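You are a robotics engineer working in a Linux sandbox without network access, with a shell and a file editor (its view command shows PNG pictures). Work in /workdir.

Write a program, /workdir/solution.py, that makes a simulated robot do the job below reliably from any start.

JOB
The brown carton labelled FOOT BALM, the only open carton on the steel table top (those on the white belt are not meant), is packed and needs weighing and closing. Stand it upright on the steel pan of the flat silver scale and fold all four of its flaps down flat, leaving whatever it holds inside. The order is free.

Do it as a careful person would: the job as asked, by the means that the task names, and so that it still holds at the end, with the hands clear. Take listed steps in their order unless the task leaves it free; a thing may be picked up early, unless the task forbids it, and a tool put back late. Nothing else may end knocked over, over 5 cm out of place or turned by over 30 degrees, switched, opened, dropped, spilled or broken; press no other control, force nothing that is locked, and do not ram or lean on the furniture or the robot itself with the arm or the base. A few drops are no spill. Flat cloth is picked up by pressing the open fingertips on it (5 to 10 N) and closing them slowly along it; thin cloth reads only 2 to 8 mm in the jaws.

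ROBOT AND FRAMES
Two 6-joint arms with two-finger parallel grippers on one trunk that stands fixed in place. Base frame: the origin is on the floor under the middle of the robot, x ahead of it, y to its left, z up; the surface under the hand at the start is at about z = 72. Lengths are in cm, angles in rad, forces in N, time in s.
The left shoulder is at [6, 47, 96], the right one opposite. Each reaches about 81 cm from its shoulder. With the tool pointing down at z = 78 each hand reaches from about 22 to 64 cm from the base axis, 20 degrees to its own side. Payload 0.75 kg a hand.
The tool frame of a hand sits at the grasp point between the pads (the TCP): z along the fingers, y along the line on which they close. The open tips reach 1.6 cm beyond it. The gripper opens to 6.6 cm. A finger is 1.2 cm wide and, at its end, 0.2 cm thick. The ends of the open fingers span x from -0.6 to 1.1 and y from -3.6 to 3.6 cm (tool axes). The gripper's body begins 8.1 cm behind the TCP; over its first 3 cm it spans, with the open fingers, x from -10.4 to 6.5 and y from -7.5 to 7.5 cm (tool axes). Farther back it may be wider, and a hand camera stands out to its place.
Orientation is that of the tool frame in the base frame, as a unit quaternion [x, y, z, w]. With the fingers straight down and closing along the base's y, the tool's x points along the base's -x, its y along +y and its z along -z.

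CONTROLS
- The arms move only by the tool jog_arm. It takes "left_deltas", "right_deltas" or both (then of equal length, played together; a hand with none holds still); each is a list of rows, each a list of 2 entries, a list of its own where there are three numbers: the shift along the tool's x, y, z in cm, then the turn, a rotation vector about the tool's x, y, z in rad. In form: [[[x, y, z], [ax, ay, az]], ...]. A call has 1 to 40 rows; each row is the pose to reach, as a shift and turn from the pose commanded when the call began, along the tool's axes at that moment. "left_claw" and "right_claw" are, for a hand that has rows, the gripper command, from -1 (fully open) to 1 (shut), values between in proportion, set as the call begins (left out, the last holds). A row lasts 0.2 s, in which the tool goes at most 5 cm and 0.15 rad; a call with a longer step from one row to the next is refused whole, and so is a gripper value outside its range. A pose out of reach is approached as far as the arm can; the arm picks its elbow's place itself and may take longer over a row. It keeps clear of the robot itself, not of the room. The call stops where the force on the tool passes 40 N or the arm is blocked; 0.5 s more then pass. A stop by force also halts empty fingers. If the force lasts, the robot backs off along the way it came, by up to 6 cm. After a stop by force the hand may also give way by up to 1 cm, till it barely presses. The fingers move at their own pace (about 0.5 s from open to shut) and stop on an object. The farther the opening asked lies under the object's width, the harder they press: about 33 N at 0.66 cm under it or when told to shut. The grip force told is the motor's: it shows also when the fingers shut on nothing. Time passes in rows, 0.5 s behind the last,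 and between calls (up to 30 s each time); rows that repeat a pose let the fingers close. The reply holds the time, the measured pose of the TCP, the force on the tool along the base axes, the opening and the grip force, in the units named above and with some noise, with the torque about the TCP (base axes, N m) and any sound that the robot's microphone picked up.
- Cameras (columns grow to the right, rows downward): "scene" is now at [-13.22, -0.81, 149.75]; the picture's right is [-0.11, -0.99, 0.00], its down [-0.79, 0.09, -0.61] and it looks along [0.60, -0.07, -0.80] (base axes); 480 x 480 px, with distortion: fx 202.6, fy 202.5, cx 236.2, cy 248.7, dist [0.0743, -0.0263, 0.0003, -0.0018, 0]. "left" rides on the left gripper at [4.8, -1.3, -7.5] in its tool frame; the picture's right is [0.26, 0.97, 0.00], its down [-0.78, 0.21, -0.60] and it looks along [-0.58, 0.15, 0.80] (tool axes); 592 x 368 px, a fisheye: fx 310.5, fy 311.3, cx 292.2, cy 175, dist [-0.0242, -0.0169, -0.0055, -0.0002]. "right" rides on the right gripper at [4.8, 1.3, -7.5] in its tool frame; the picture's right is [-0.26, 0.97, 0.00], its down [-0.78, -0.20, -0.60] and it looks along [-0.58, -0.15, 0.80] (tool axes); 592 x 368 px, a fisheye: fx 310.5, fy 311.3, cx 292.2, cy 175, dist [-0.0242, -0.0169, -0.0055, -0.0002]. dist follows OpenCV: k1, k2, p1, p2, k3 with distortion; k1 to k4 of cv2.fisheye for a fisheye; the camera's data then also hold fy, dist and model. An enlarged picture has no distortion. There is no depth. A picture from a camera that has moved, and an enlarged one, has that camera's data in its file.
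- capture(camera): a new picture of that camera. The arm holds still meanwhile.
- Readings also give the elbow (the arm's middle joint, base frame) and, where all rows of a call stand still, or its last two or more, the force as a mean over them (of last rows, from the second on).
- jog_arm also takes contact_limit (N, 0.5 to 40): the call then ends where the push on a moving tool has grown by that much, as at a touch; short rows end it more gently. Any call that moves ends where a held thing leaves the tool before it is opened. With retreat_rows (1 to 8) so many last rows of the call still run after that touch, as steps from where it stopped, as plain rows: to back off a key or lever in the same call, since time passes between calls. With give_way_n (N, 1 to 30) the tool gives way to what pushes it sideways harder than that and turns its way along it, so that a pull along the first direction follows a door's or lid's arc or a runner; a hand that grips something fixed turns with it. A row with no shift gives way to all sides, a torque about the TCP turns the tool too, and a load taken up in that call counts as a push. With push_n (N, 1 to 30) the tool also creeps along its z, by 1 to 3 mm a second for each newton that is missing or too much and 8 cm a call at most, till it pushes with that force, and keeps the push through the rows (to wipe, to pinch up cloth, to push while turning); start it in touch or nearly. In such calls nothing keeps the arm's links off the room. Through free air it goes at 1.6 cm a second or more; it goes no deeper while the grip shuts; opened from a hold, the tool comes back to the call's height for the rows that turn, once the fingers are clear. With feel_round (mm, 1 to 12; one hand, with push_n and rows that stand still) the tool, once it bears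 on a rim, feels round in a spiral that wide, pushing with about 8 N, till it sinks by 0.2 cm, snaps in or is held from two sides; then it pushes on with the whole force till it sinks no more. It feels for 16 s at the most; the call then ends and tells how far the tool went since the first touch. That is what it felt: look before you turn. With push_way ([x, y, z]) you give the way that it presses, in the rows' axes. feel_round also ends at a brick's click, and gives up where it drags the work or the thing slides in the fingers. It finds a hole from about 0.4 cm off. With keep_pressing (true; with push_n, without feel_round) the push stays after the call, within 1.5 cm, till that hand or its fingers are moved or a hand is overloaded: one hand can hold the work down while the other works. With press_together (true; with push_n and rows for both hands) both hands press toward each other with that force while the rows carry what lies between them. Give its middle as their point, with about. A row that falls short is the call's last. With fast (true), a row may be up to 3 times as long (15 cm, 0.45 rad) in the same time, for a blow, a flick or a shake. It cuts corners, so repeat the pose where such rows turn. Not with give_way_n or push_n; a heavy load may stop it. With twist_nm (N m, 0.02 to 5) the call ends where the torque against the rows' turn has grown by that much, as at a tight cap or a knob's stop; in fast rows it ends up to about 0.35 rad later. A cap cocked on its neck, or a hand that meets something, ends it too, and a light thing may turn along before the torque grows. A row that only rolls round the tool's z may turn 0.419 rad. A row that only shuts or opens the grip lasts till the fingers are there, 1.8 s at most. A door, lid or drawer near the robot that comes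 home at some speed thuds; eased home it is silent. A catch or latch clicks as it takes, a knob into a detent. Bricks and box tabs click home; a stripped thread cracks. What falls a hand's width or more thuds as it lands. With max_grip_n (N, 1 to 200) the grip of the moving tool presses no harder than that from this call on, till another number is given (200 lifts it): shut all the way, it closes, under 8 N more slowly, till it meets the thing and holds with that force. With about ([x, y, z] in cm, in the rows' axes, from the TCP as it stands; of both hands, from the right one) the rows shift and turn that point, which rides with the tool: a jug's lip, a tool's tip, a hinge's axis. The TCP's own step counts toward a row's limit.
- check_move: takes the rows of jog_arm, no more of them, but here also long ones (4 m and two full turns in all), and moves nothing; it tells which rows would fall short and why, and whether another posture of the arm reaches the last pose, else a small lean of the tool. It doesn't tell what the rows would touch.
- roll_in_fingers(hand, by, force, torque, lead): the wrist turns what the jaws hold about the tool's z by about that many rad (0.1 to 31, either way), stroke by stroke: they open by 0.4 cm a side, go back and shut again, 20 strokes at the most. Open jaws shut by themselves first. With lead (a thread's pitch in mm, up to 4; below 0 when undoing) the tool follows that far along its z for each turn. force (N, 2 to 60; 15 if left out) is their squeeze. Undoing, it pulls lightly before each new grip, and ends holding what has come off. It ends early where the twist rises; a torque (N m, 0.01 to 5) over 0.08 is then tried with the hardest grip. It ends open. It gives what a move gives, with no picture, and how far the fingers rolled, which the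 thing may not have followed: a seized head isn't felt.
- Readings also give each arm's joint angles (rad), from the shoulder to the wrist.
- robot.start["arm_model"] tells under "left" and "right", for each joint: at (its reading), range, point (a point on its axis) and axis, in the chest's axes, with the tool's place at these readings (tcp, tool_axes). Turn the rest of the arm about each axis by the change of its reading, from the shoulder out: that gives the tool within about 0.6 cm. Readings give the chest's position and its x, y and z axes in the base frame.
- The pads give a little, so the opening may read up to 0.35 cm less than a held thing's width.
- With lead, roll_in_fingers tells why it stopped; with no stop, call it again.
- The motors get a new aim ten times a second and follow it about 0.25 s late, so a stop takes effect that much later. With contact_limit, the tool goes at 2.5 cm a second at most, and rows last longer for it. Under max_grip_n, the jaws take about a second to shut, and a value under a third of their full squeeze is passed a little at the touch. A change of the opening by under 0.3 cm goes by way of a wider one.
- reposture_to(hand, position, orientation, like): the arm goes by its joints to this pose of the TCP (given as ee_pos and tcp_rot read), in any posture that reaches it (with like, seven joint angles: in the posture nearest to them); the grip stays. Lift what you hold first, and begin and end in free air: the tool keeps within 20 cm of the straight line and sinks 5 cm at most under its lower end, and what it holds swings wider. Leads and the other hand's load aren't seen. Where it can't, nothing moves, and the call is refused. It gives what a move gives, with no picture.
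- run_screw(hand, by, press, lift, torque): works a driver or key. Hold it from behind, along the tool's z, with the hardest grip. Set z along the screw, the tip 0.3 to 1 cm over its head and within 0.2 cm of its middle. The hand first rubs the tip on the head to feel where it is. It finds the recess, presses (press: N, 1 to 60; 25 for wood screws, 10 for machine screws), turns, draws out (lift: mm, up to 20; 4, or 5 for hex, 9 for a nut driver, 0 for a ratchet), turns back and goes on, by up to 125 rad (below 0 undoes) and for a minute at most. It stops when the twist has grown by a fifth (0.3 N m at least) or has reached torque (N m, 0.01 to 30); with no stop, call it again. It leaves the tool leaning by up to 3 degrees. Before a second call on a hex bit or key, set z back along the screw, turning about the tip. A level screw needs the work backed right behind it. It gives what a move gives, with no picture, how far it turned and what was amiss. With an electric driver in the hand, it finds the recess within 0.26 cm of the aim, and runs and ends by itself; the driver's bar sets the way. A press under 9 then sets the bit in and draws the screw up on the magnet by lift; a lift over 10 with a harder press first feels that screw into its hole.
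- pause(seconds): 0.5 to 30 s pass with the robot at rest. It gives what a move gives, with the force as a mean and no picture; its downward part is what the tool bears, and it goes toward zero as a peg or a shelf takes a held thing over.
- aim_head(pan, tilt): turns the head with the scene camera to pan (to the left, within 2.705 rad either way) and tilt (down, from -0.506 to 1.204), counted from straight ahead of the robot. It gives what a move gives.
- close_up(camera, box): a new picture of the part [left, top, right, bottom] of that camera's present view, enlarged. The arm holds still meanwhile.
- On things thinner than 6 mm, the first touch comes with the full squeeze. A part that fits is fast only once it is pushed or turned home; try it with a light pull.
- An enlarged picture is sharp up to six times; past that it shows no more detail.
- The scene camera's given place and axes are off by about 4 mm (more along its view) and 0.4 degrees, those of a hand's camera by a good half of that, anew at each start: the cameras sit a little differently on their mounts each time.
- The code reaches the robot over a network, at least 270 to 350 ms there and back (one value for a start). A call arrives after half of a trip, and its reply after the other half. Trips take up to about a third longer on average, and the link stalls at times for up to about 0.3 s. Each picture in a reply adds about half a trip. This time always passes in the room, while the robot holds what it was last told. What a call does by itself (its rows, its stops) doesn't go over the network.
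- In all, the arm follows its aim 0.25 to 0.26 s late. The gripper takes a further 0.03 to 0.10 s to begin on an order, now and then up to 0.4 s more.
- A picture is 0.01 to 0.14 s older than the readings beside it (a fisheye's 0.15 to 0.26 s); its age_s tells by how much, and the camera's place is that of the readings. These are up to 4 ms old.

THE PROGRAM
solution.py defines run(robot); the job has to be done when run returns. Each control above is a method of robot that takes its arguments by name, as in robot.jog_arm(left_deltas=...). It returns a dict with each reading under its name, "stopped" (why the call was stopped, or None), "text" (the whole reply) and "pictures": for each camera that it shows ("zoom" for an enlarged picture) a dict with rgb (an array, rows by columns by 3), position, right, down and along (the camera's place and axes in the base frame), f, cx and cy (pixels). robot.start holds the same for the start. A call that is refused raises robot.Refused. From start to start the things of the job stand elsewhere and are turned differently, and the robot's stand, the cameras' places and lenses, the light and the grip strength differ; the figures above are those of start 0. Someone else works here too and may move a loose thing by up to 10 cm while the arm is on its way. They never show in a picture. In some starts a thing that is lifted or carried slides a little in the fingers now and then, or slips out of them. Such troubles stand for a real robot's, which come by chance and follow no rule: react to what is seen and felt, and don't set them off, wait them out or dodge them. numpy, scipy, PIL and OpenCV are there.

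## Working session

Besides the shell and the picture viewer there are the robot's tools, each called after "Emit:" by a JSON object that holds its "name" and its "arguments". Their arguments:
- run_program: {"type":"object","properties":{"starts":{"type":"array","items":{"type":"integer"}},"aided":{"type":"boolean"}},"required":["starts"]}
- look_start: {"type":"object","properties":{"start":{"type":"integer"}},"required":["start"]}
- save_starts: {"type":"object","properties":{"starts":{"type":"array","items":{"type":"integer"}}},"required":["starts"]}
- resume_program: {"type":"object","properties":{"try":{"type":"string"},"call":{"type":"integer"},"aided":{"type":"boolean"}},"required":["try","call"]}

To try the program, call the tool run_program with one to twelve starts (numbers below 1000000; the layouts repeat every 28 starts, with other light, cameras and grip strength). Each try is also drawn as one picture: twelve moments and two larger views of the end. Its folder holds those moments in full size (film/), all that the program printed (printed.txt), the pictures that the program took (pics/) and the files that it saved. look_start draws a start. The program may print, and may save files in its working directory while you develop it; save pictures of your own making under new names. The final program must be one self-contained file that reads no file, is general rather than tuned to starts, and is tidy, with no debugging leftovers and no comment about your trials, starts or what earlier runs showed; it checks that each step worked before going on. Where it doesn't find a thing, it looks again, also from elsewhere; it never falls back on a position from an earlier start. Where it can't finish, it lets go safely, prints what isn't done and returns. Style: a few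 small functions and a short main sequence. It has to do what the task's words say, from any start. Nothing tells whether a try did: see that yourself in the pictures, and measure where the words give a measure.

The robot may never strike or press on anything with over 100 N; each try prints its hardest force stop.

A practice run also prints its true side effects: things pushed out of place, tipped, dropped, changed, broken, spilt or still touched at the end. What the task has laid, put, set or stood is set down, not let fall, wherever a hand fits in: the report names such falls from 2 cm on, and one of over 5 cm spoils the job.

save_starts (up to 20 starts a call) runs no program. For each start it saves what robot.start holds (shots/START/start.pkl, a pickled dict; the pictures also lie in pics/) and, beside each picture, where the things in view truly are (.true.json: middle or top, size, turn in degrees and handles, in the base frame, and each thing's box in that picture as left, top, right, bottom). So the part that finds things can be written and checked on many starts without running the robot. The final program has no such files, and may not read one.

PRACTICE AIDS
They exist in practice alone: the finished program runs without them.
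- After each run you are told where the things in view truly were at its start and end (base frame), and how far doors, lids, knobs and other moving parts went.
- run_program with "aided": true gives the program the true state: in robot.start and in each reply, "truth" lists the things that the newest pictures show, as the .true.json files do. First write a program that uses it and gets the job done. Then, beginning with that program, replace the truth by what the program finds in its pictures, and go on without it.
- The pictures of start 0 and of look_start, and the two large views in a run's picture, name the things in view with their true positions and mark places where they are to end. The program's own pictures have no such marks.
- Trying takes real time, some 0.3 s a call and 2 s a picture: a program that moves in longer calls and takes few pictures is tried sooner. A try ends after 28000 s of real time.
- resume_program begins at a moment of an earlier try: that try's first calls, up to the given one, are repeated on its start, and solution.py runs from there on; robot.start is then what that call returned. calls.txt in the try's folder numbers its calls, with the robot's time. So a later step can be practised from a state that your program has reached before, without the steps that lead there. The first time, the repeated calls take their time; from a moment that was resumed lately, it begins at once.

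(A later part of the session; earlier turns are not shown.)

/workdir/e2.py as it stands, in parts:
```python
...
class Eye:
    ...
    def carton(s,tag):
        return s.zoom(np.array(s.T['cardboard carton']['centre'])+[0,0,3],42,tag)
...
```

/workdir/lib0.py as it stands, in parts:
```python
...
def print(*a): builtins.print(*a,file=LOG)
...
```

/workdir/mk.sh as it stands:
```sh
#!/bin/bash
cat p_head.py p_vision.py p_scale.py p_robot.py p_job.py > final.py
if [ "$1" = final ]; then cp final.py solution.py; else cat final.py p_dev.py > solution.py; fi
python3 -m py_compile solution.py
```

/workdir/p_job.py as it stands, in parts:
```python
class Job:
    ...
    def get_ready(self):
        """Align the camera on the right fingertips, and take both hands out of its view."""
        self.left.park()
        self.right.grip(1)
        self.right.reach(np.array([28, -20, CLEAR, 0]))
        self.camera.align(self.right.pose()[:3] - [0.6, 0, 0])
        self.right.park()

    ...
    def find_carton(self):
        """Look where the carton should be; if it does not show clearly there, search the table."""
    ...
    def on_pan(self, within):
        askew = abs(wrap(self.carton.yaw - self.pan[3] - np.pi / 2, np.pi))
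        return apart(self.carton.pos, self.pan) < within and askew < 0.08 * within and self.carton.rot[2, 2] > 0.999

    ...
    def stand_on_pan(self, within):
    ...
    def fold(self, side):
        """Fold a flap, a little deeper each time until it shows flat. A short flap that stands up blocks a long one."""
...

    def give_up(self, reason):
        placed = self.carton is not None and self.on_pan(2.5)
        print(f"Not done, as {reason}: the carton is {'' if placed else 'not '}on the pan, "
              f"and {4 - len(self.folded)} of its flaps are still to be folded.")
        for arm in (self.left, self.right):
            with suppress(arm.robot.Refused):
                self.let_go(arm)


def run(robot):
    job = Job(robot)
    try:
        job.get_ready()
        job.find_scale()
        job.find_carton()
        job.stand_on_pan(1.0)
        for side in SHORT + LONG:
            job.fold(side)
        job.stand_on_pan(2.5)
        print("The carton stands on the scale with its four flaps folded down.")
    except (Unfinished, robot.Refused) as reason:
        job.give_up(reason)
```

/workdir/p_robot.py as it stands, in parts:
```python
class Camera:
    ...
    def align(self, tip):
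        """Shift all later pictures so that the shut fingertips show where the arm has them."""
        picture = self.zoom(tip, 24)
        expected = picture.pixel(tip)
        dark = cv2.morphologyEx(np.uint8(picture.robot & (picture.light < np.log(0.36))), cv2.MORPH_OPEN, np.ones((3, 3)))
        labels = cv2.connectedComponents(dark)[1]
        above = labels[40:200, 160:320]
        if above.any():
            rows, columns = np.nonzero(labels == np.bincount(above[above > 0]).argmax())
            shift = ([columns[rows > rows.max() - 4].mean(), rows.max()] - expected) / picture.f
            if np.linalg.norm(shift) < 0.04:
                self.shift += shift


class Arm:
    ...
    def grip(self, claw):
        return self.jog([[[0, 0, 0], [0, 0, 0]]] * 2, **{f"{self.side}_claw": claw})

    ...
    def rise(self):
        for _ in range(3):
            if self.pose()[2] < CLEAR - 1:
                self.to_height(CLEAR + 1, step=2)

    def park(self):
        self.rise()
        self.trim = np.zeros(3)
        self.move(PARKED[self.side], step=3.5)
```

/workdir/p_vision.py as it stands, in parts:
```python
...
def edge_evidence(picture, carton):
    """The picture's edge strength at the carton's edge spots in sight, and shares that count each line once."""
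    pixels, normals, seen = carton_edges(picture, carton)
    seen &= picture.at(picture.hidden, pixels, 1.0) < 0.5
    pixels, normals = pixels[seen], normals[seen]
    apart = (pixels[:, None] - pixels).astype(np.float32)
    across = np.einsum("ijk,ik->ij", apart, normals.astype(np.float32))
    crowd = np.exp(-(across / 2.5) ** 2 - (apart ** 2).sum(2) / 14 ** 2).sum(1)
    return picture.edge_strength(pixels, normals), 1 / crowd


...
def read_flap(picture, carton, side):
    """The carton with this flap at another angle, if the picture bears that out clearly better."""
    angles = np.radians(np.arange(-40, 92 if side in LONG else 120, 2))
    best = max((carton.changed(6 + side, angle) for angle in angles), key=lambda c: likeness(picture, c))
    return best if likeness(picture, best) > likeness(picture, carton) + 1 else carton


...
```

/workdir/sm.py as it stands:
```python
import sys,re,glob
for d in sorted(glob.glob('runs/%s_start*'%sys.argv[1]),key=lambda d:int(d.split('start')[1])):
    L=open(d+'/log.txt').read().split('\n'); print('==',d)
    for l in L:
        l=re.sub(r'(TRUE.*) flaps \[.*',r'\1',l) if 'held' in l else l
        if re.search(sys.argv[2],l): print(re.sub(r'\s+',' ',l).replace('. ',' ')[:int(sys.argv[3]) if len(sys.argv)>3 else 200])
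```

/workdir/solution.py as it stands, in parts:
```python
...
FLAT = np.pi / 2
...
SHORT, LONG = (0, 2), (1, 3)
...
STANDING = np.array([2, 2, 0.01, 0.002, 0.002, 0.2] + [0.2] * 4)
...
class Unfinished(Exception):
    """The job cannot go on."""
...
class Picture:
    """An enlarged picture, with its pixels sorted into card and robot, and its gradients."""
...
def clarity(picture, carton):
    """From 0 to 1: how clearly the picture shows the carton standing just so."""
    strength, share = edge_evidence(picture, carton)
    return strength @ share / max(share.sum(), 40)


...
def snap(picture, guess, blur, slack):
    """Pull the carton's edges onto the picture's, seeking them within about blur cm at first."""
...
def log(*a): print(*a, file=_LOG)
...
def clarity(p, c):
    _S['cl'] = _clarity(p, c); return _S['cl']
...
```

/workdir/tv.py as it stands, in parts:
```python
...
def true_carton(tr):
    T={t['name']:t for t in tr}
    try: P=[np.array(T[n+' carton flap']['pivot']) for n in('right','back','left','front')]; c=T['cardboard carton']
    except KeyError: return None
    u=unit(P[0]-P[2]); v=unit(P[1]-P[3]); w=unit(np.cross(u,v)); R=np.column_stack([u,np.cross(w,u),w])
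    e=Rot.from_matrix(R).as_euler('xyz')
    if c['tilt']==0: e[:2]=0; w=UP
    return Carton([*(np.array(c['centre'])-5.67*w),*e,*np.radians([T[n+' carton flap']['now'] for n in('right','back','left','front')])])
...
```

Emit:
{"name": "run_program", "arguments": {"starts": [4,5,8,12,19], "aided": true}}

```text
start 4: the program ran to its end; ended at 219 s after 103 calls; force stops 0; side effects: none; picture: runs/013_start4/film.png
truly, at the start (base frame, cm): cardboard carton middle [39.6, -0.8, 77.7], turned -3.0 degrees; check scale pan top [44.8, -22.0, 73.8], turned -90.0 degrees; left carton flap middle [30.3, -0.3, 86.5], turned to 0.0 degrees (shut 90.0, open 0.0); right carton flap middle [49.3, -1.4, 86.5], turned to -7.0 degrees (shut 90.0, open 0.0); front carton flap middle [39.2, -8.3, 86.8], turned to -10.0 degrees (shut 90.0, open 0.0); back carton flap middle [40.0, 6.4, 86.8], turned to -4.0 degrees (shut 90.0, open 0.0); foot balm tube middle [38.6, 2.4, 73.6], turned -93.0 degrees; tube cap middle [32.7, -3.5, 74.5], turned 87.0 degrees; tube cap middle [46.5, 1.9, 74.5], turned -93.0 degrees; foot balm tube middle [40.6, -4.0, 73.6], turned 87.0 degrees; check scale tare button middle [33.1, -29.1, 73.9], slid to -0.0 (shut 0.0, open 0.2); check scale middle [43.0, -22.0, 72.9], turned -90.0 degrees
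truly, at the end (base frame, cm): cardboard carton middle [44.8, -21.9, 79.5], turned -90.0 degrees; left carton flap middle [44.8, -15.9, 84.9], turned to 91.1 degrees (shut 90.0, open 0.0); right carton flap middle [44.9, -27.9, 84.7], turned to 94.1 degrees (shut 90.0, open 0.0); front carton flap middle [41.2, -21.9, 85.3], turned to 90.3 degrees (shut 90.0, open 0.0); back carton flap middle [48.4, -21.8, 85.3], turned to 90.4 degrees (shut 90.0, open 0.0); check scale tare button middle [33.1, -29.1, 73.9], slid to -0.0 (shut 0.0, open 0.2); tube cap middle [47.7, -28.6, 76.3], turned 180.0 degrees; foot balm tube middle [41.6, -23.1, 75.4], turned 1.0 degrees; lot card middle [33.5, -66.0, 72.1], turned -90.0 degrees; rubber stamp middle [47.0, -63.0, 75.9], turned -85.0 degrees; check scale middle [43.0, -22.0, 72.9], turned -90.0 degrees; foot balm tube middle [47.8, -20.7, 75.4], turned 180.0 degrees; tube cap middle [41.5, -15.2, 76.3], turned 1.0 degrees; tube cap middle [53.8, 62.9, 75.5], turned 90.0 degrees
truly, parts that move: left carton flap turns from 90 (shut) to 0 (open) degrees: 0 at the start, -0.2 to 91.4 on the way, 91.1 at the end; right carton flap turns from 90 (shut) to 0 (open) degrees: -7 at the start, -7 to 94.4 on the way, 94.1 at the end; front carton flap turns from 90 (shut) to 0 (open) degrees: -10 at the start, -10 to 90.5 on the way, 90.3 at the end; back carton flap turns from 90 (shut) to 0 (open) degrees: -4 at the start, -4.4 to 90.6 on the way, 90.4 at the end; check scale tare button slides from 0 (shut) to 2 (open) mm: -0 at the start, -0 to -0 on the way, -0 at the end; carton belt button slides from 0 (shut) to 4 (open) mm: -0 at the start, -0 to -0 on the way, -0 at the end
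The carton stands on the scale with its four flaps folded down.

start 5: the program ran to its end; ended at 213 s after 107 calls; force stops 0; side effects: none; picture: runs/013_start5/film.png
truly, at the start (base frame, cm): cardboard carton middle [37.8, -0.7, 77.7], turned -105.0 degrees; check scale pan top [34.8, -27.0, 73.8], turned -90.0 degrees; left carton flap middle [40.2, 8.3, 86.5], turned to 0.0 degrees (shut 90.0, open 0.0); right carton flap middle [35.3, -10.1, 86.5], turned to -7.0 degrees (shut 90.0, open 0.0); front carton flap middle [30.5, 1.2, 86.8], turned to -10.0 degrees (shut 90.0, open 0.0); back carton flap middle [44.7, -2.6, 86.8], turned to -4.0 degrees (shut 90.0, open 0.0); tube cap middle [36.5, 6.6, 74.5], turned -15.0 degrees; foot balm tube middle [34.5, -1.1, 73.6], turned -15.0 degrees; tube cap middle [39.1, -8.0, 74.5], turned 165.0 degrees; foot balm tube middle [41.1, -0.3, 73.6], turned 165.0 degrees; check scale middle [33.0, -27.0, 72.9], turned -90.0 degrees; check scale tare button middle [23.1, -34.1, 73.9], slid to -0.0 (shut 0.0, open 0.2); tube cap middle [51.2, -27.6, 74.0], turned -89.0 degrees
truly, at the end (base frame, cm): cardboard carton middle [35.1, -27.0, 79.5], turned -90.0 degrees; check scale pan top [34.8, -27.0, 73.8], turned -90.0 degrees; left carton flap middle [35.0, -21.0, 84.9], turned to 90.1 degrees (shut 90.0, open 0.0); right carton flap middle [35.1, -33.0, 84.9], turned to 90.1 degrees (shut 90.0, open 0.0); front carton flap middle [31.5, -27.0, 85.3], turned to 90.3 degrees (shut 90.0, open 0.0); back carton flap middle [38.7, -27.0, 85.3], turned to 90.4 degrees (shut 90.0, open 0.0); tube cap middle [38.1, -33.7, 76.3], turned -180.0 degrees; check scale tare button middle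 [23.1, -34.1, 73.9], slid to -0.0 (shut 0.0, open 0.2); foot balm tube middle [31.8, -28.2, 75.4], turned 1.0 degrees; foot balm tube middle [38.0, -25.8, 75.4], turned -180.0 degrees; check scale middle [33.0, -27.0, 72.9], turned -90.0 degrees; tube cap middle [43.8, 57.9, 75.5], turned 90.0 degrees; tube cap middle [31.7, -20.3, 76.3], turned 1.0 degrees; carton belt button middle [53.0, -59.5, 79.1], slid to -0.0 (shut 0.0, open 0.4); rubber stamp middle [37.0, -68.0, 75.9], turned -85.0 degrees; hand cream tube middle [51.8, 57.9, 75.3], turned 90.0 degrees
truly, parts that move: left carton flap turns from 90 (shut) to 0 (open) degrees: 0 at the start, -0.2 to 90.1 on the way, 90.1 at the end; right carton flap turns from 90 (shut) to 0 (open) degrees: -7 at the start, -7 to 90.3 on the way, 90.1 at the end; front carton flap turns from 90 (shut) to 0 (open) degrees: -10 at the start, -10 to 90.6 on the way, 90.3 at the end; back carton flap turns from 90 (shut) to 0 (open) degrees: -4 at the start, -4.1 to 90.5 on the way, 90.4 at the end; check scale tare button slides from 0 (shut) to 2 (open) mm: -0 at the start, -0 to -0 on the way, -0 at the end; carton belt button slides from 0 (shut) to 4 (open) mm: -0 at the start, -0 to -0 on the way, -0 at the end; tray belt button slides from 0 (shut) to 4 (open) mm: -0 at the start, -0 to -0 on the way, -0 at the end
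The carton stands on the scale with its four flaps folded down.

start 8: the program ran to its end; ended at 201 s after 100 calls; force stops 0; side effects: none; picture: runs/013_start8/film.png
truly, at the start (base frame, cm): cardboard carton middle [39.7, 0.1, 77.7], turned -75.0 degrees; check scale pan top [39.8, -27.0, 73.8], turned -90.0 degrees; left carton flap middle [37.2, 9.1, 86.5], turned to 0.0 degrees (shut 90.0, open 0.0); right carton flap middle [42.3, -9.3, 86.5], turned to -7.0 degrees (shut 90.0, open 0.0); front carton flap middle [32.4, -1.9, 86.8], turned to -10.0 degrees (shut 90.0, open 0.0); back carton flap middle [46.6, 2.0, 86.8], turned to -4.0 degrees (shut 90.0, open 0.0); tube cap middle [44.5, -5.5, 74.5], turned -165.0 degrees; foot balm tube middle [37.0, -1.9, 73.6], turned 15.0 degrees; tube cap middle [34.9, 5.7, 74.5], turned 15.0 degrees; check scale middle [38.0, -27.0, 72.9], turned -90.0 degrees; foot balm tube middle [42.4, 2.1, 73.6], turned -165.0 degrees; check scale tare button middle [28.1, -34.1, 73.9], slid to -0.0 (shut 0.0, open 0.2); tube cap middle [56.2, -27.6, 74.0], turned -89.0 degrees; body cream tube middle [62.4, -21.0, 73.0], turned -87.0 degrees; body cream tube middle [64.1, -27.5, 73.0], turned -89.0 degrees; taped carton middle [70.0, -5.0, 77.8], turned -95.0 degrees
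truly, at the end (base frame, cm): cardboard carton middle [40.0, -27.0, 79.5], turned -89.0 degrees; check scale pan top [39.8, -27.0, 73.8], turned -90.0 degrees; left carton flap middle [39.9, -21.0, 84.9], turned to 91.1 degrees (shut 90.0, open 0.0); right carton flap middle [40.0, -33.0, 84.9], turned to 90.1 degrees (shut 90.0, open 0.0); front carton flap middle [36.4, -27.1, 85.3], turned to 90.3 degrees (shut 90.0, open 0.0); back carton flap middle [43.6, -27.0, 85.3], turned to 90.4 degrees (shut 90.0, open 0.0); check scale tare button middle [28.1, -34.1, 73.9], slid to -0.0 (shut 0.0, open 0.2); tube cap middle [43.0, -33.7, 76.3], turned -180.0 degrees; foot balm tube middle [36.7, -28.3, 75.4], turned 1.0 degrees; foot balm tube middle [42.9, -25.8, 75.4], turned -180.0 degrees; check scale middle [38.0, -27.0, 72.9], turned -90.0 degrees; tube cap middle [36.6, -20.3, 76.3], turned 1.0 degrees; tube cap middle [48.8, 57.9, 75.5], turned 90.0 degrees; rubber stamp middle [42.0, -68.0, 75.9], turned -85.0 degrees; lot card middle [28.5, -71.0, 72.1], turned -90.0 degrees; carton belt button middle [58.0, -59.5, 79.1], slid to -0.0 (shut 0.0, open 0.4)
truly, parts that move: left carton flap turns from 90 (shut) to 0 (open) degrees: 0 at the start, 0 to 91.5 on the way, 91.1 at the end; right carton flap turns from 90 (shut) to 0 (open) degrees: -7 at the start, -7.1 to 90.2 on the way, 90.1 at the end; front carton flap turns from 90 (shut) to 0 (open) degrees: -10 at the start, -10 to 90.6 on the way, 90.3 at the end; back carton flap turns from 90 (shut) to 0 (open) degrees: -4 at the start, -4.7 to 90.5 on the way, 90.4 at the end; check scale tare button slides from 0 (shut) to 2 (open) mm: -0 at the start, -0 to -0 on the way, -0 at the end; carton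 belt button slides from 0 (shut) to 4 (open) mm: -0 at the start, -0 to -0 on the way, -0 at the end; tray belt button slides from 0 (shut) to 4 (open) mm: -0 at the start, -0 to -0 on the way, -0 at the end
The carton stands on the scale with its four flaps folded down.

start 12: the program ran to its end; ended at 256 s after 130 calls; force stops 0; side effects: none; picture: runs/013_start12/film.png
truly, at the start (base frame, cm): cardboard carton middle [48.1, 5.0, 77.7], turned -49.0 degrees; check scale pan top [39.8, -22.0, 73.8], turned -90.0 degrees; left carton flap middle [42.0, 12.1, 86.5], turned to 0.0 degrees (shut 90.0, open 0.0); right carton flap middle [54.5, -2.4, 86.5], turned to -7.0 degrees (shut 90.0, open 0.0); front carton flap middle [42.4, 0.1, 86.8], turned to -10.0 degrees (shut 90.0, open 0.0); back carton flap middle [53.5, 9.7, 86.8], turned to -4.0 degrees (shut 90.0, open 0.0); foot balm tube middle [46.5, 2.1, 73.6], turned 41.0 degrees; foot balm tube middle [49.7, 7.9, 73.6], turned -139.0 degrees; tube cap middle [54.8, 1.9, 74.5], turned -139.0 degrees; check scale middle [38.0, -22.0, 72.9], turned -90.0 degrees; check scale tare button middle [28.1, -29.1, 73.9], slid to -0.0 (shut 0.0, open 0.2); taped carton middle [70.0, 0.0, 77.8], turned -95.0 degrees; tube cap middle [56.2, -22.6, 74.0], turned -89.0 degrees
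truly, at the end (base frame, cm): cardboard carton middle [39.5, -21.8, 79.5], turned -91.0 degrees; check scale pan top [39.8, -22.0, 73.8], turned -90.0 degrees; left carton flap middle [39.5, -15.8, 84.9], turned to 90.1 degrees (shut 90.0, open 0.0); right carton flap middle [39.4, -27.8, 84.9], turned to 91.3 degrees (shut 90.0, open 0.0); front carton flap middle [35.9, -21.8, 85.3], turned to 90.3 degrees (shut 90.0, open 0.0); back carton flap middle [43.1, -21.9, 85.3], turned to 90.4 degrees (shut 90.0, open 0.0); check scale tare button middle [28.1, -29.1, 73.9], slid to -0.0 (shut 0.0, open 0.2); rubber stamp middle [42.0, -63.0, 75.9], turned -85.0 degrees; foot balm tube middle [36.4, -22.7, 75.4], turned 0.0 degrees; lot card middle [28.5, -66.0, 72.1], turned -90.0 degrees; foot balm tube middle [42.8, -21.1, 75.4], turned 179.0 degrees; check scale middle [38.0, -22.0, 72.9], turned -90.0 degrees; carton belt button middle [58.0, -54.5, 79.1], slid to -0.0 (shut 0.0, open 0.4); tube cap middle [48.8, 62.9, 75.5], turned 90.0 degrees; tray belt button middle [58.0, -60.5, 79.1], slid to -0.0 (shut 0.0, open 0.4)
truly, parts that move: left carton flap turns from 90 (shut) to 0 (open) degrees: 0 at the start, -5 to 90.1 on the way, 90.1 at the end; right carton flap turns from 90 (shut) to 0 (open) degrees: -7 at the start, -7.2 to 91.6 on the way, 91.3 at the end; front carton flap turns from 90 (shut) to 0 (open) degrees: -10 at the start, -10.3 to 90.5 on the way, 90.3 at the end; back carton flap turns from 90 (shut) to 0 (open) degrees: -4 at the start, -5.9 to 90.5 on the way, 90.4 at the end; check scale tare button slides from 0 (shut) to 2 (open) mm: -0 at the start, -0 to -0 on the way, -0 at the end; carton belt button slides from 0 (shut) to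 4 (open) mm: -0 at the start, -0 to -0 on the way, -0 at the end; tray belt button slides from 0 (shut) to 4 (open) mm: -0 at the start, -0 to -0 on the way, -0 at the end
The carton stands on the scale with its four flaps folded down.

start 19: the program ran to its end; ended at 206 s after 102 calls; force stops 0; side effects: none; picture: runs/013_start19/film.png
truly, at the start (base frame, cm): cardboard carton middle [32.3, 8.3, 77.7], turned -32.0 degrees; check scale pan top [34.8, -22.0, 73.8], turned -90.0 degrees; left carton flap middle [24.3, 13.2, 86.5], turned to 0.0 degrees (shut 90.0, open 0.0); right carton flap middle [40.6, 3.2, 86.5], turned to -7.0 degrees (shut 90.0, open 0.0); front carton flap middle [28.4, 1.9, 86.8], turned to -10.0 degrees (shut 90.0, open 0.0); back carton flap middle [36.1, 14.4, 86.8], turned to -4.0 degrees (shut 90.0, open 0.0); foot balm tube middle [32.9, 11.6, 73.6], turned -122.0 degrees; tube cap middle [39.6, 7.4, 74.5], turned -122.0 degrees; check scale middle [33.0, -22.0, 72.9], turned -90.0 degrees; foot balm tube middle [31.7, 5.0, 73.6], turned 58.0 degrees; tube cap middle [25.0, 9.2, 74.5], turned 58.0 degrees; tube cap middle [51.2, -22.6, 74.0], turned -89.0 degrees; check scale tare button middle [23.1, -29.1, 73.9], slid to -0.0 (shut 0.0, open 0.2); body cream tube middle [57.4, -16.0, 73.0], turned -87.0 degrees; body cream tube middle [59.1, -22.5, 73.0], turned -89.0 degrees; taped carton middle [65.0, 0.0, 77.8], turned -95.0 degrees
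truly, at the end (base frame, cm): cardboard carton middle [34.6, -22.0, 79.5], turned -90.0 degrees; left carton flap middle [34.6, -16.0, 84.9], turned to 90.1 degrees (shut 90.0, open 0.0); right carton flap middle [34.6, -28.0, 84.9], turned to 90.1 degrees (shut 90.0, open 0.0); front carton flap middle [31.0, -22.0, 85.3], turned to 90.3 degrees (shut 90.0, open 0.0); back carton flap middle [38.2, -22.0, 85.3], turned to 90.4 degrees (shut 90.0, open 0.0); tube cap middle [38.0, -28.5, 76.3], turned -180.0 degrees; check scale tare button middle [23.1, -29.1, 73.9], slid to -0.0 (shut 0.0, open 0.2); rubber stamp middle [37.0, -63.0, 75.9], turned -85.0 degrees; foot balm tube middle [32.2, -22.8, 75.4], turned -2.0 degrees; foot balm tube middle [37.9, -20.6, 75.4], turned -180.0 degrees; check scale middle [33.0, -22.0, 72.9], turned -90.0 degrees; lot card middle [23.5, -66.0, 72.1], turned -90.0 degrees; tube cap middle [43.8, 62.9, 75.5], turned 90.0 degrees; tube cap middle [32.4, -14.8, 76.3], turned -2.0 degrees; hand cream tube middle [51.8, 62.9, 75.3], turned 90.0 degrees; belt speed switch middle [61.1, -57.5, 80.0], turned to -40.0 degrees (shut -40.0, open 40.0)
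truly, parts that move: left carton flap turns from 90 (shut) to 0 (open) degrees: 0 at the start, -0.9 to 90.1 on the way, 90.1 at the end; right carton flap turns from 90 (shut) to 0 (open) degrees: -7 at the start, -7 to 90.1 on the way, 90.1 at the end; front carton flap turns from 90 (shut) to 0 (open) degrees: -10 at the start, -10 to 90.6 on the way, 90.3 at the end; back carton flap turns from 90 (shut) to 0 (open) degrees: -4 at the start, -4.6 to 90.5 on the way, 90.4 at the end; check scale tare button slides from 0 (shut) to 2 (open) mm: -0 at the start, -0 to -0 on the way, -0 at the end; belt speed switch turns from -40 (shut) to 40 (open) degrees: -40 at the start, -40 to -40 on the way, -40 at the end; carton belt button slides from 0 (shut) to 4 (open) mm: -0 at the start, -0 to -0 on the way, -0 at the end
The carton stands on the scale with its four flaps folded down.
```

```bash
cd /workdir && python3 sm.py 013 "False|^plan|INJECT" 175 | head -70
```

```text
== runs/013_start4
INJECT belief 3.7690294100229176 [43 1.41 72 ] tilt [0 0.] yaw 177.4 flaps [ -1 -10 -4 -3.]
plan right 1 [ 45.2 -22.2 73.8] tilt [0 0.] yaw 90.0 flaps [ -1 -10 -4 -3.]
still_there False [43 1.41 72 ] tilt [0 0.] yaw 177.4 flaps [ -1 -10 -4 -3.] clarity 0.26 
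take_hold False [43 1.41 72 ] tilt [0 0.] yaw 177.4 flaps [ -1 -10 -4 -3.] clarity 0.26 
plan right 1 [ 45.2 -22.2 73.8] tilt [0 0.] yaw 90.0 flaps [-1 7 -5 -3.]
INJECT drop
 held False [ 43.12 -11.47 73.73] tilt [0.2 0.6] yaw 133.0 off [ 0.2 0.17 -0.86] trim [ 1.1 -0.2] clarity 0.62 TRUE [42.6, -11.2, 79.5] yaw -47.0 tilt 1 foot 73.6
carry False [ 43.12 -11.47 73.73] tilt [0.2 0.6] yaw 133.0 flaps [-1 -0 -5 -3.] clarity 0.62 
plan right 1 [ 45.2 -22.2 73.8] tilt [0 0.] yaw 90.0 flaps [-1 -3 -6 -3.]
== runs/013_start5
INJECT belief 7.112244549469489 [32.15 2.28 72 ] tilt [0 0.] yaw 65.1 flaps [ -1 -11 -3 -5.]
plan left 1 [33 0 72.] tilt [0 0.] yaw 0.0 flaps [ -1 -11 -3 -5.]
still_there False [32.15 2.28 72 ] tilt [0 0.] yaw 65.1 flaps [ -1 -11 -3 -5.] clarity 0.37 
take_hold False [32.15 2.28 72 ] tilt [0 0.] yaw 65.1 flaps [ -1 -11 -3 -5.] clarity 0.37 
plan right 1 [ 35.4 -27.8 73.8] tilt [0 0.] yaw 90.0 flaps [ -1 -11 -3 -5.]
INJECT drop
 held False [ 35.56 -20.74 74.03] tilt [-0.4 -0.1] yaw 86.0 off [ 0.14 -0.48 -0.15] trim [0 2.3] clarity 0.59 TRUE [35.2, -20.1, 79.5] yaw -93.0 tilt 0 foot 73.8
carry False [ 35.56 -20.74 74.03] tilt [-0.4 -0.1] yaw 86.0 flaps [-1 0 -3 -5.] clarity 0.59 
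plan right 1 [ 35.4 -27.8 73.8] tilt [0 0.] yaw 90.0 flaps [-1 1 -8 -4.]
== runs/013_start8
INJECT belief 3.109687399950611 [41.94 -2.54 72 ] tilt [0 0.] yaw 93.0 flaps [ -1 -10 -8 -6.]
plan right 1 [ 40 -27.8 73.8] tilt [0 0.] yaw 90.0 flaps [ -1 -10 -8 -6.]
still_there False [41.94 -2.54 72 ] tilt [0 0.] yaw 93.0 flaps [ -1 -10 -8 -6.] clarity 0.26 
take_hold False [41.94 -2.54 72 ] tilt [0 0.] yaw 93.0 flaps [ -1 -10 -8 -6.] clarity 0.26 
plan right 1 [ 40 -27.8 73.8] tilt [0 0.] yaw 90.0 flaps [ -1 -10 -8 -7.]
INJECT drop
 held False [ 40.17 -22.23 73.76] tilt [0.3 0.2] yaw 93.9 off [ 0.27 -0.37 -0.22] trim [0 2.2] clarity 0.63 TRUE [40.0, -21.6, 79.5] yaw -86.0 tilt 0 foot 73.8
carry False [ 40.17 -22.23 73.76] tilt [0.3 0.2] yaw 93.9 flaps [-1 0 -8 -6.] clarity 0.63 
plan right 1 [ 40 -27.8 73.8] tilt [0 0.] yaw 90.0 flaps [-1 1 -8 -6.]
== runs/013_start12
INJECT belief 3.5900345757695264 [51.87 6.5 72 ] tilt [0 0.] yaw 124.1 flaps [ -0 -11 -5 -1.]
plan left 0 [33 0.6 72 ] tilt [0 0.] yaw 180.0 flaps [ -0 -11 -5 -1.]
still_there False [51.87 6.5 72 ] tilt [0 0.] yaw 124.1 flaps [ -0 -11 -5 -1.] clarity 0.60 
take_hold False [51.87 6.5 72 ] tilt [0 0.] yaw 124.1 flaps [ -0 -11 -5 -1.] clarity 0.60 
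plan left 0 [33 0.6 72 ] tilt [0 0.] yaw 180.0 flaps [ -0 -11 -5 -1.]
plan right 1 [ 40 -21.4 73.8] tilt [0 0.] yaw 90.0 flaps [ -8 -10 -3 -3.]
INJECT drop
 held False [35.92 -9.87 73.79] tilt [3.1 3.5] yaw 134.1 off [-0.98 1.56 -0.47] trim [ 5.3 -1.3] clarity 0.60 TRUE [35.5, -9.9, 79.4] yaw -46.0 tilt 6 foot 72.5
carry False [35.92 -9.87 73.79] tilt [3.1 3.5] yaw 134.1 flaps [-7 -0 -3 -3.] clarity 0.60 
plan right 1 [ 40 -21.4 73.8] tilt [0 0.] yaw 90.0 flaps [-6 -7 -8 -6.]
== runs/013_start19
INJECT belief 3.2049746958349394 [29.75 9.28 72 ] tilt [0 0.] yaw 148.6 flaps [ -1 -11 -6 -3.]
plan right 1 [ 35.4 -21.8 73.8] tilt [0 0.] yaw 90.9 flaps [ -1 -11 -6 -3.]
still_there False [29.75 9.28 72 ] tilt [0 0.] yaw 148.6 flaps [ -1 -11 -6 -3.] clarity 0.58 
take_hold False [29.75 9.28 72 ] tilt [0 0.] yaw 148.6 flaps [ -1 -11 -6 -3.] clarity 0.58 
plan right 1 [ 35.4 -21.8 73.8] tilt [0 0.] yaw 90.9 flaps [ -1 -11 -6 -3.]
INJECT drop
 held False [34.2 -6.58 73.66] tilt [0.5 6.1] yaw 114.7 off [-0.58 1.51 -0.87] trim [ 5.7 -0.3] clarity 0.60 TRUE [33.5, -6.2, 79.0] yaw -65.0 tilt 7 foot 72.0
carry False [34.2 -6.58 73.66] tilt [0.5 6.1] yaw 114.7 flaps [-1 -0 -6 -3.] clarity 0.60 
plan right 1 [ 35.4 -21.8 73.8] tilt [0 0.] yaw 90.9 flaps [-1 -3 -7 -6.]
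```

View /workdir/runs/013_start12/film.png

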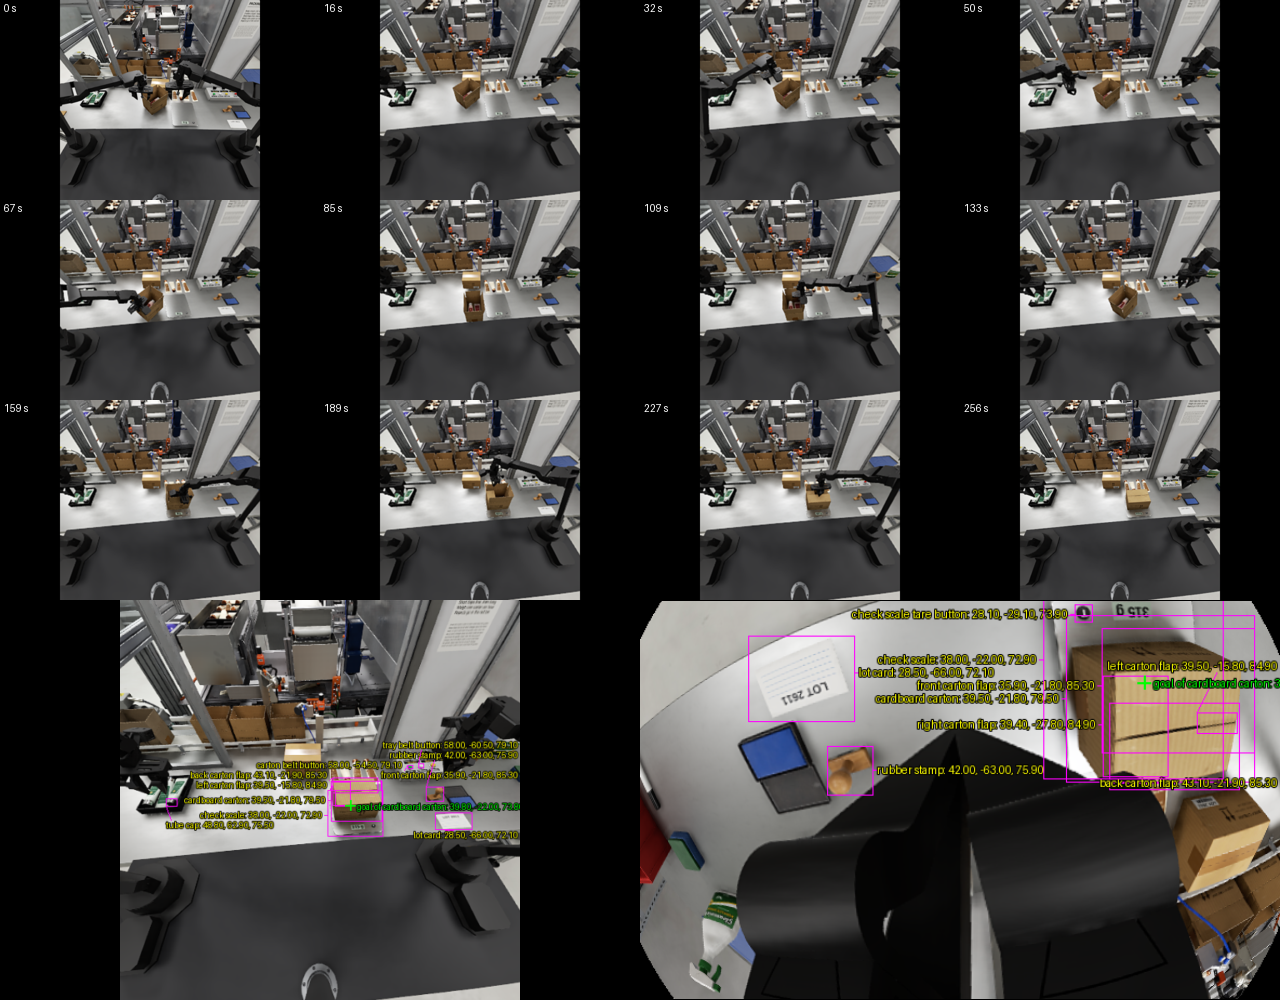

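```bash
cd /workdir && python3 - <<'E'
s=open('p_vision.py').read()
s=s.replace("""    apart = (pixels[:, None] - pixels).astype(np.float32)
    across = np.einsum("ijk,ik->ij", apart, normals.astype(np.float32))
    crowd = np.exp(-(across / 2.5) ** 2 - (apart ** 2).sum(2) / 14 ** 2).sum(1)""","""    gaps = (pixels[:, None] - pixels).astype(np.float32)
    across = np.einsum("ijk,ik->ij", gaps, normals.astype(np.float32))
    crowd = np.exp(-(across / 2.5) ** 2 - (gaps ** 2).sum(2) / 14 ** 2).sum(1)""")
open('p_vision.py','w').write(s)
s=open('p_job.py').read()
s=s.replace("""        self.left.park()
        self.right.grip(1)
""","""        self.left.park()
        self.right.rise()
        self.right.grip(1)
""")
s=s.replace('''    def give_up(self, reason):''','''    def confirm(self):
        """Look once more with the hands away, and fold again a top flap that has sprung back."""
        for side in LONG:
            picture = self.find_carton()
            self.carton = read_flap(picture, self.carton, side)
            if self.carton.flaps[side] < FLAT - 0.15:
                self.folded.remove(side)
                self.fold(side)
        if not self.on_pan(2.5):
            raise Unfinished("the carton has shifted on the scale")

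    def give_up(self, reason):''')
s=s.replace("        job.stand_on_pan(2.5)\n        print","        job.confirm()\n        print")
open('p_job.py','w').write(s)
s=open('p_robot.py').read()
s=s.replace("""        dark = cv2.morphologyEx(np.uint8(picture.robot & (picture.light < np.log(0.36))), cv2.MORPH_OPEN, np.ones((3, 3)))
        labels = cv2.connectedComponents(dark)[1]""","""        dark = np.uint8(picture.robot & (picture.light < np.log(0.36)))
        labels = cv2.connectedComponents(cv2.morphologyEx(dark, cv2.MORPH_OPEN, np.ones((3, 3))))[1]""")
open('p_robot.py','w').write(s)
E
./mk.sh final; awk 'length>120{print FILENAME": "FNR": "length}' solution.py; python3 -m pyflakes solution.py 2>&1 | head; python3 -m pycodestyle --max-line-length=120 solution.py 2>&1 | head; python3 - <<'E'
import re,pickle,glob,numpy as np
s=open('/workdir/solution.py').read()
print([s[:m.start()].count('\n') for m in re.finditer(r'\n{4,}',s)], [s[:m.start()].count('\n') for m in re.finditer(r'[^\n]\n\n?(def|class) ',s)])
for n in set(re.findall(r'def (\w+)',s))|set(re.findall(r'\b[A-Z][A-Z_]{2,}\b',s)):
    if len(re.findall(r'\b'+n+r'\b',s))<2: print('unused',n)
z=[pickle.load(open(f,'rb')) for f in glob.glob('/workdir/shots/*/start.pkl')]
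print(min(a['right_ee_pos'][2] for a in z),min(a['left_ee_pos'][2] for a in z))
E
cat tv.py
```

```text
python3.13: No module named pyflakes
python3.13: No module named pycodestyle
[] []
unused TM_CCORR
99.26 99.43
exec(open('p_head.py').read()+open('p_vision.py').read()+open('p_scale.py').read())
import pickle,glob,sys,time
np.set_printoptions(precision=2, suppress=True, linewidth=200)
def true_carton(tr):
    T={t['name']:t for t in tr}
    try: P=[np.array(T[n+' carton flap']['pivot']) for n in('right','back','left','front')]; c=T['cardboard carton']
    except KeyError: return None
    u=unit(P[0]-P[2]); v=unit(P[1]-P[3]); w=unit(np.cross(u,v)); R=np.column_stack([u,np.cross(w,u),w])
    e=Rot.from_matrix(R).as_euler('xyz')
    if c['tilt']==0: e[:2]=0; w=UP
    return Carton([*(np.array(c['centre'])-5.67*w),*e,*np.radians([T[n+' carton flap']['now'] for n in('right','back','left','front')])])
def align(c,t):
    if abs(wrap(c.yaw-t.yaw))>np.pi/2:
        R=c.rot@turned(np.pi); return Carton([*c.pos,*Rot.from_matrix(R).as_euler('xyz'),*np.roll(c.flaps,2)])
    return c
def err(c,t):
    c=align(c,t); d=c.state-t.state; d[3:]=np.degrees(wrap(d[3:])); return d
def draw(shot,pic,c,s=1.5):
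    im=cv2.resize(shot['rgb'][:,:,::-1],None,fx=s,fy=s,interpolation=cv2.INTER_CUBIC)
    px,n,seen=carton_edges(pic,c)
    for p in px[seen]: cv2.circle(im,tuple(((p+.5)*s*4-2).astype(int)),4,(0,255,0),-1,cv2.LINE_AA,2)
    return im
if __name__=='__main__':
  ims=[]
  for f in sorted(glob.glob('runs/006_start7/d*.pkl'))[2:]:
    d=pickle.load(open(f,'rb')); t=true_carton(d['truth'])
    if t is None: continue
    pic=Picture(d['pic']); t0=time.time(); c=snap(pic,t,1.2)
    print(d['tag'].ljust(14),err(c,t).round(1),'%.0f %.2f'%(edge_match(pic,c),outline_match(pic,c)),'%.2fs'%(time.time()-t0))
    ims.append(draw(d['pic'],pic,c,1.3))
  ims=[ims[i] for i in(0,5,-9,-5,-4,-2)]
  cv2.imwrite('v/b.png',np.vstack([np.hstack(ims[:3]),np.hstack(ims[3:])]))
```

```bash
cd /workdir && cat > t9.py <<'E'
from tv import *
out=[]
for run in sorted(glob.glob('runs/01[0-3]*')):
    f=sorted(glob.glob(run+'/d*.pkl'))[-1]
    d=pickle.load(open(f,'rb')); t=true_carton(d['truth'])
    if t is None: print(run,'no truth'); continue
    pic=Picture(d['pic']); c=snap(pic,t,1.2,STANDING); c=snap(pic,c,1.2,STANDING)
    out.append([np.degrees(read_flap(pic,c,s).flaps[s]) for s in LONG]+[clarity(pic,c)])
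out=np.array(out); print(len(out),out.min(0),out.max(0))
E
python3 t9.py; sed -n '/^def run/,$p' solution.py; wc -l solution.py; grep -n -i -E "start [0-9]|trial|debug|open\(|pickle|truth" solution.py
```

```text
27 [89.52 88.    0.58] [96.03 96.23  0.69]
def run(robot):
    job = Job(robot)
    try:
        job.get_ready()
        job.find_scale()
        job.find_carton()
        job.stand_on_pan(1.0)
        for side in SHORT + LONG:
            job.fold(side)
        job.confirm()
        print("The carton stands on the scale with its four flaps folded down.")
    except (Unfinished, robot.Refused) as reason:
        job.give_up(reason)
694 solution.py
```

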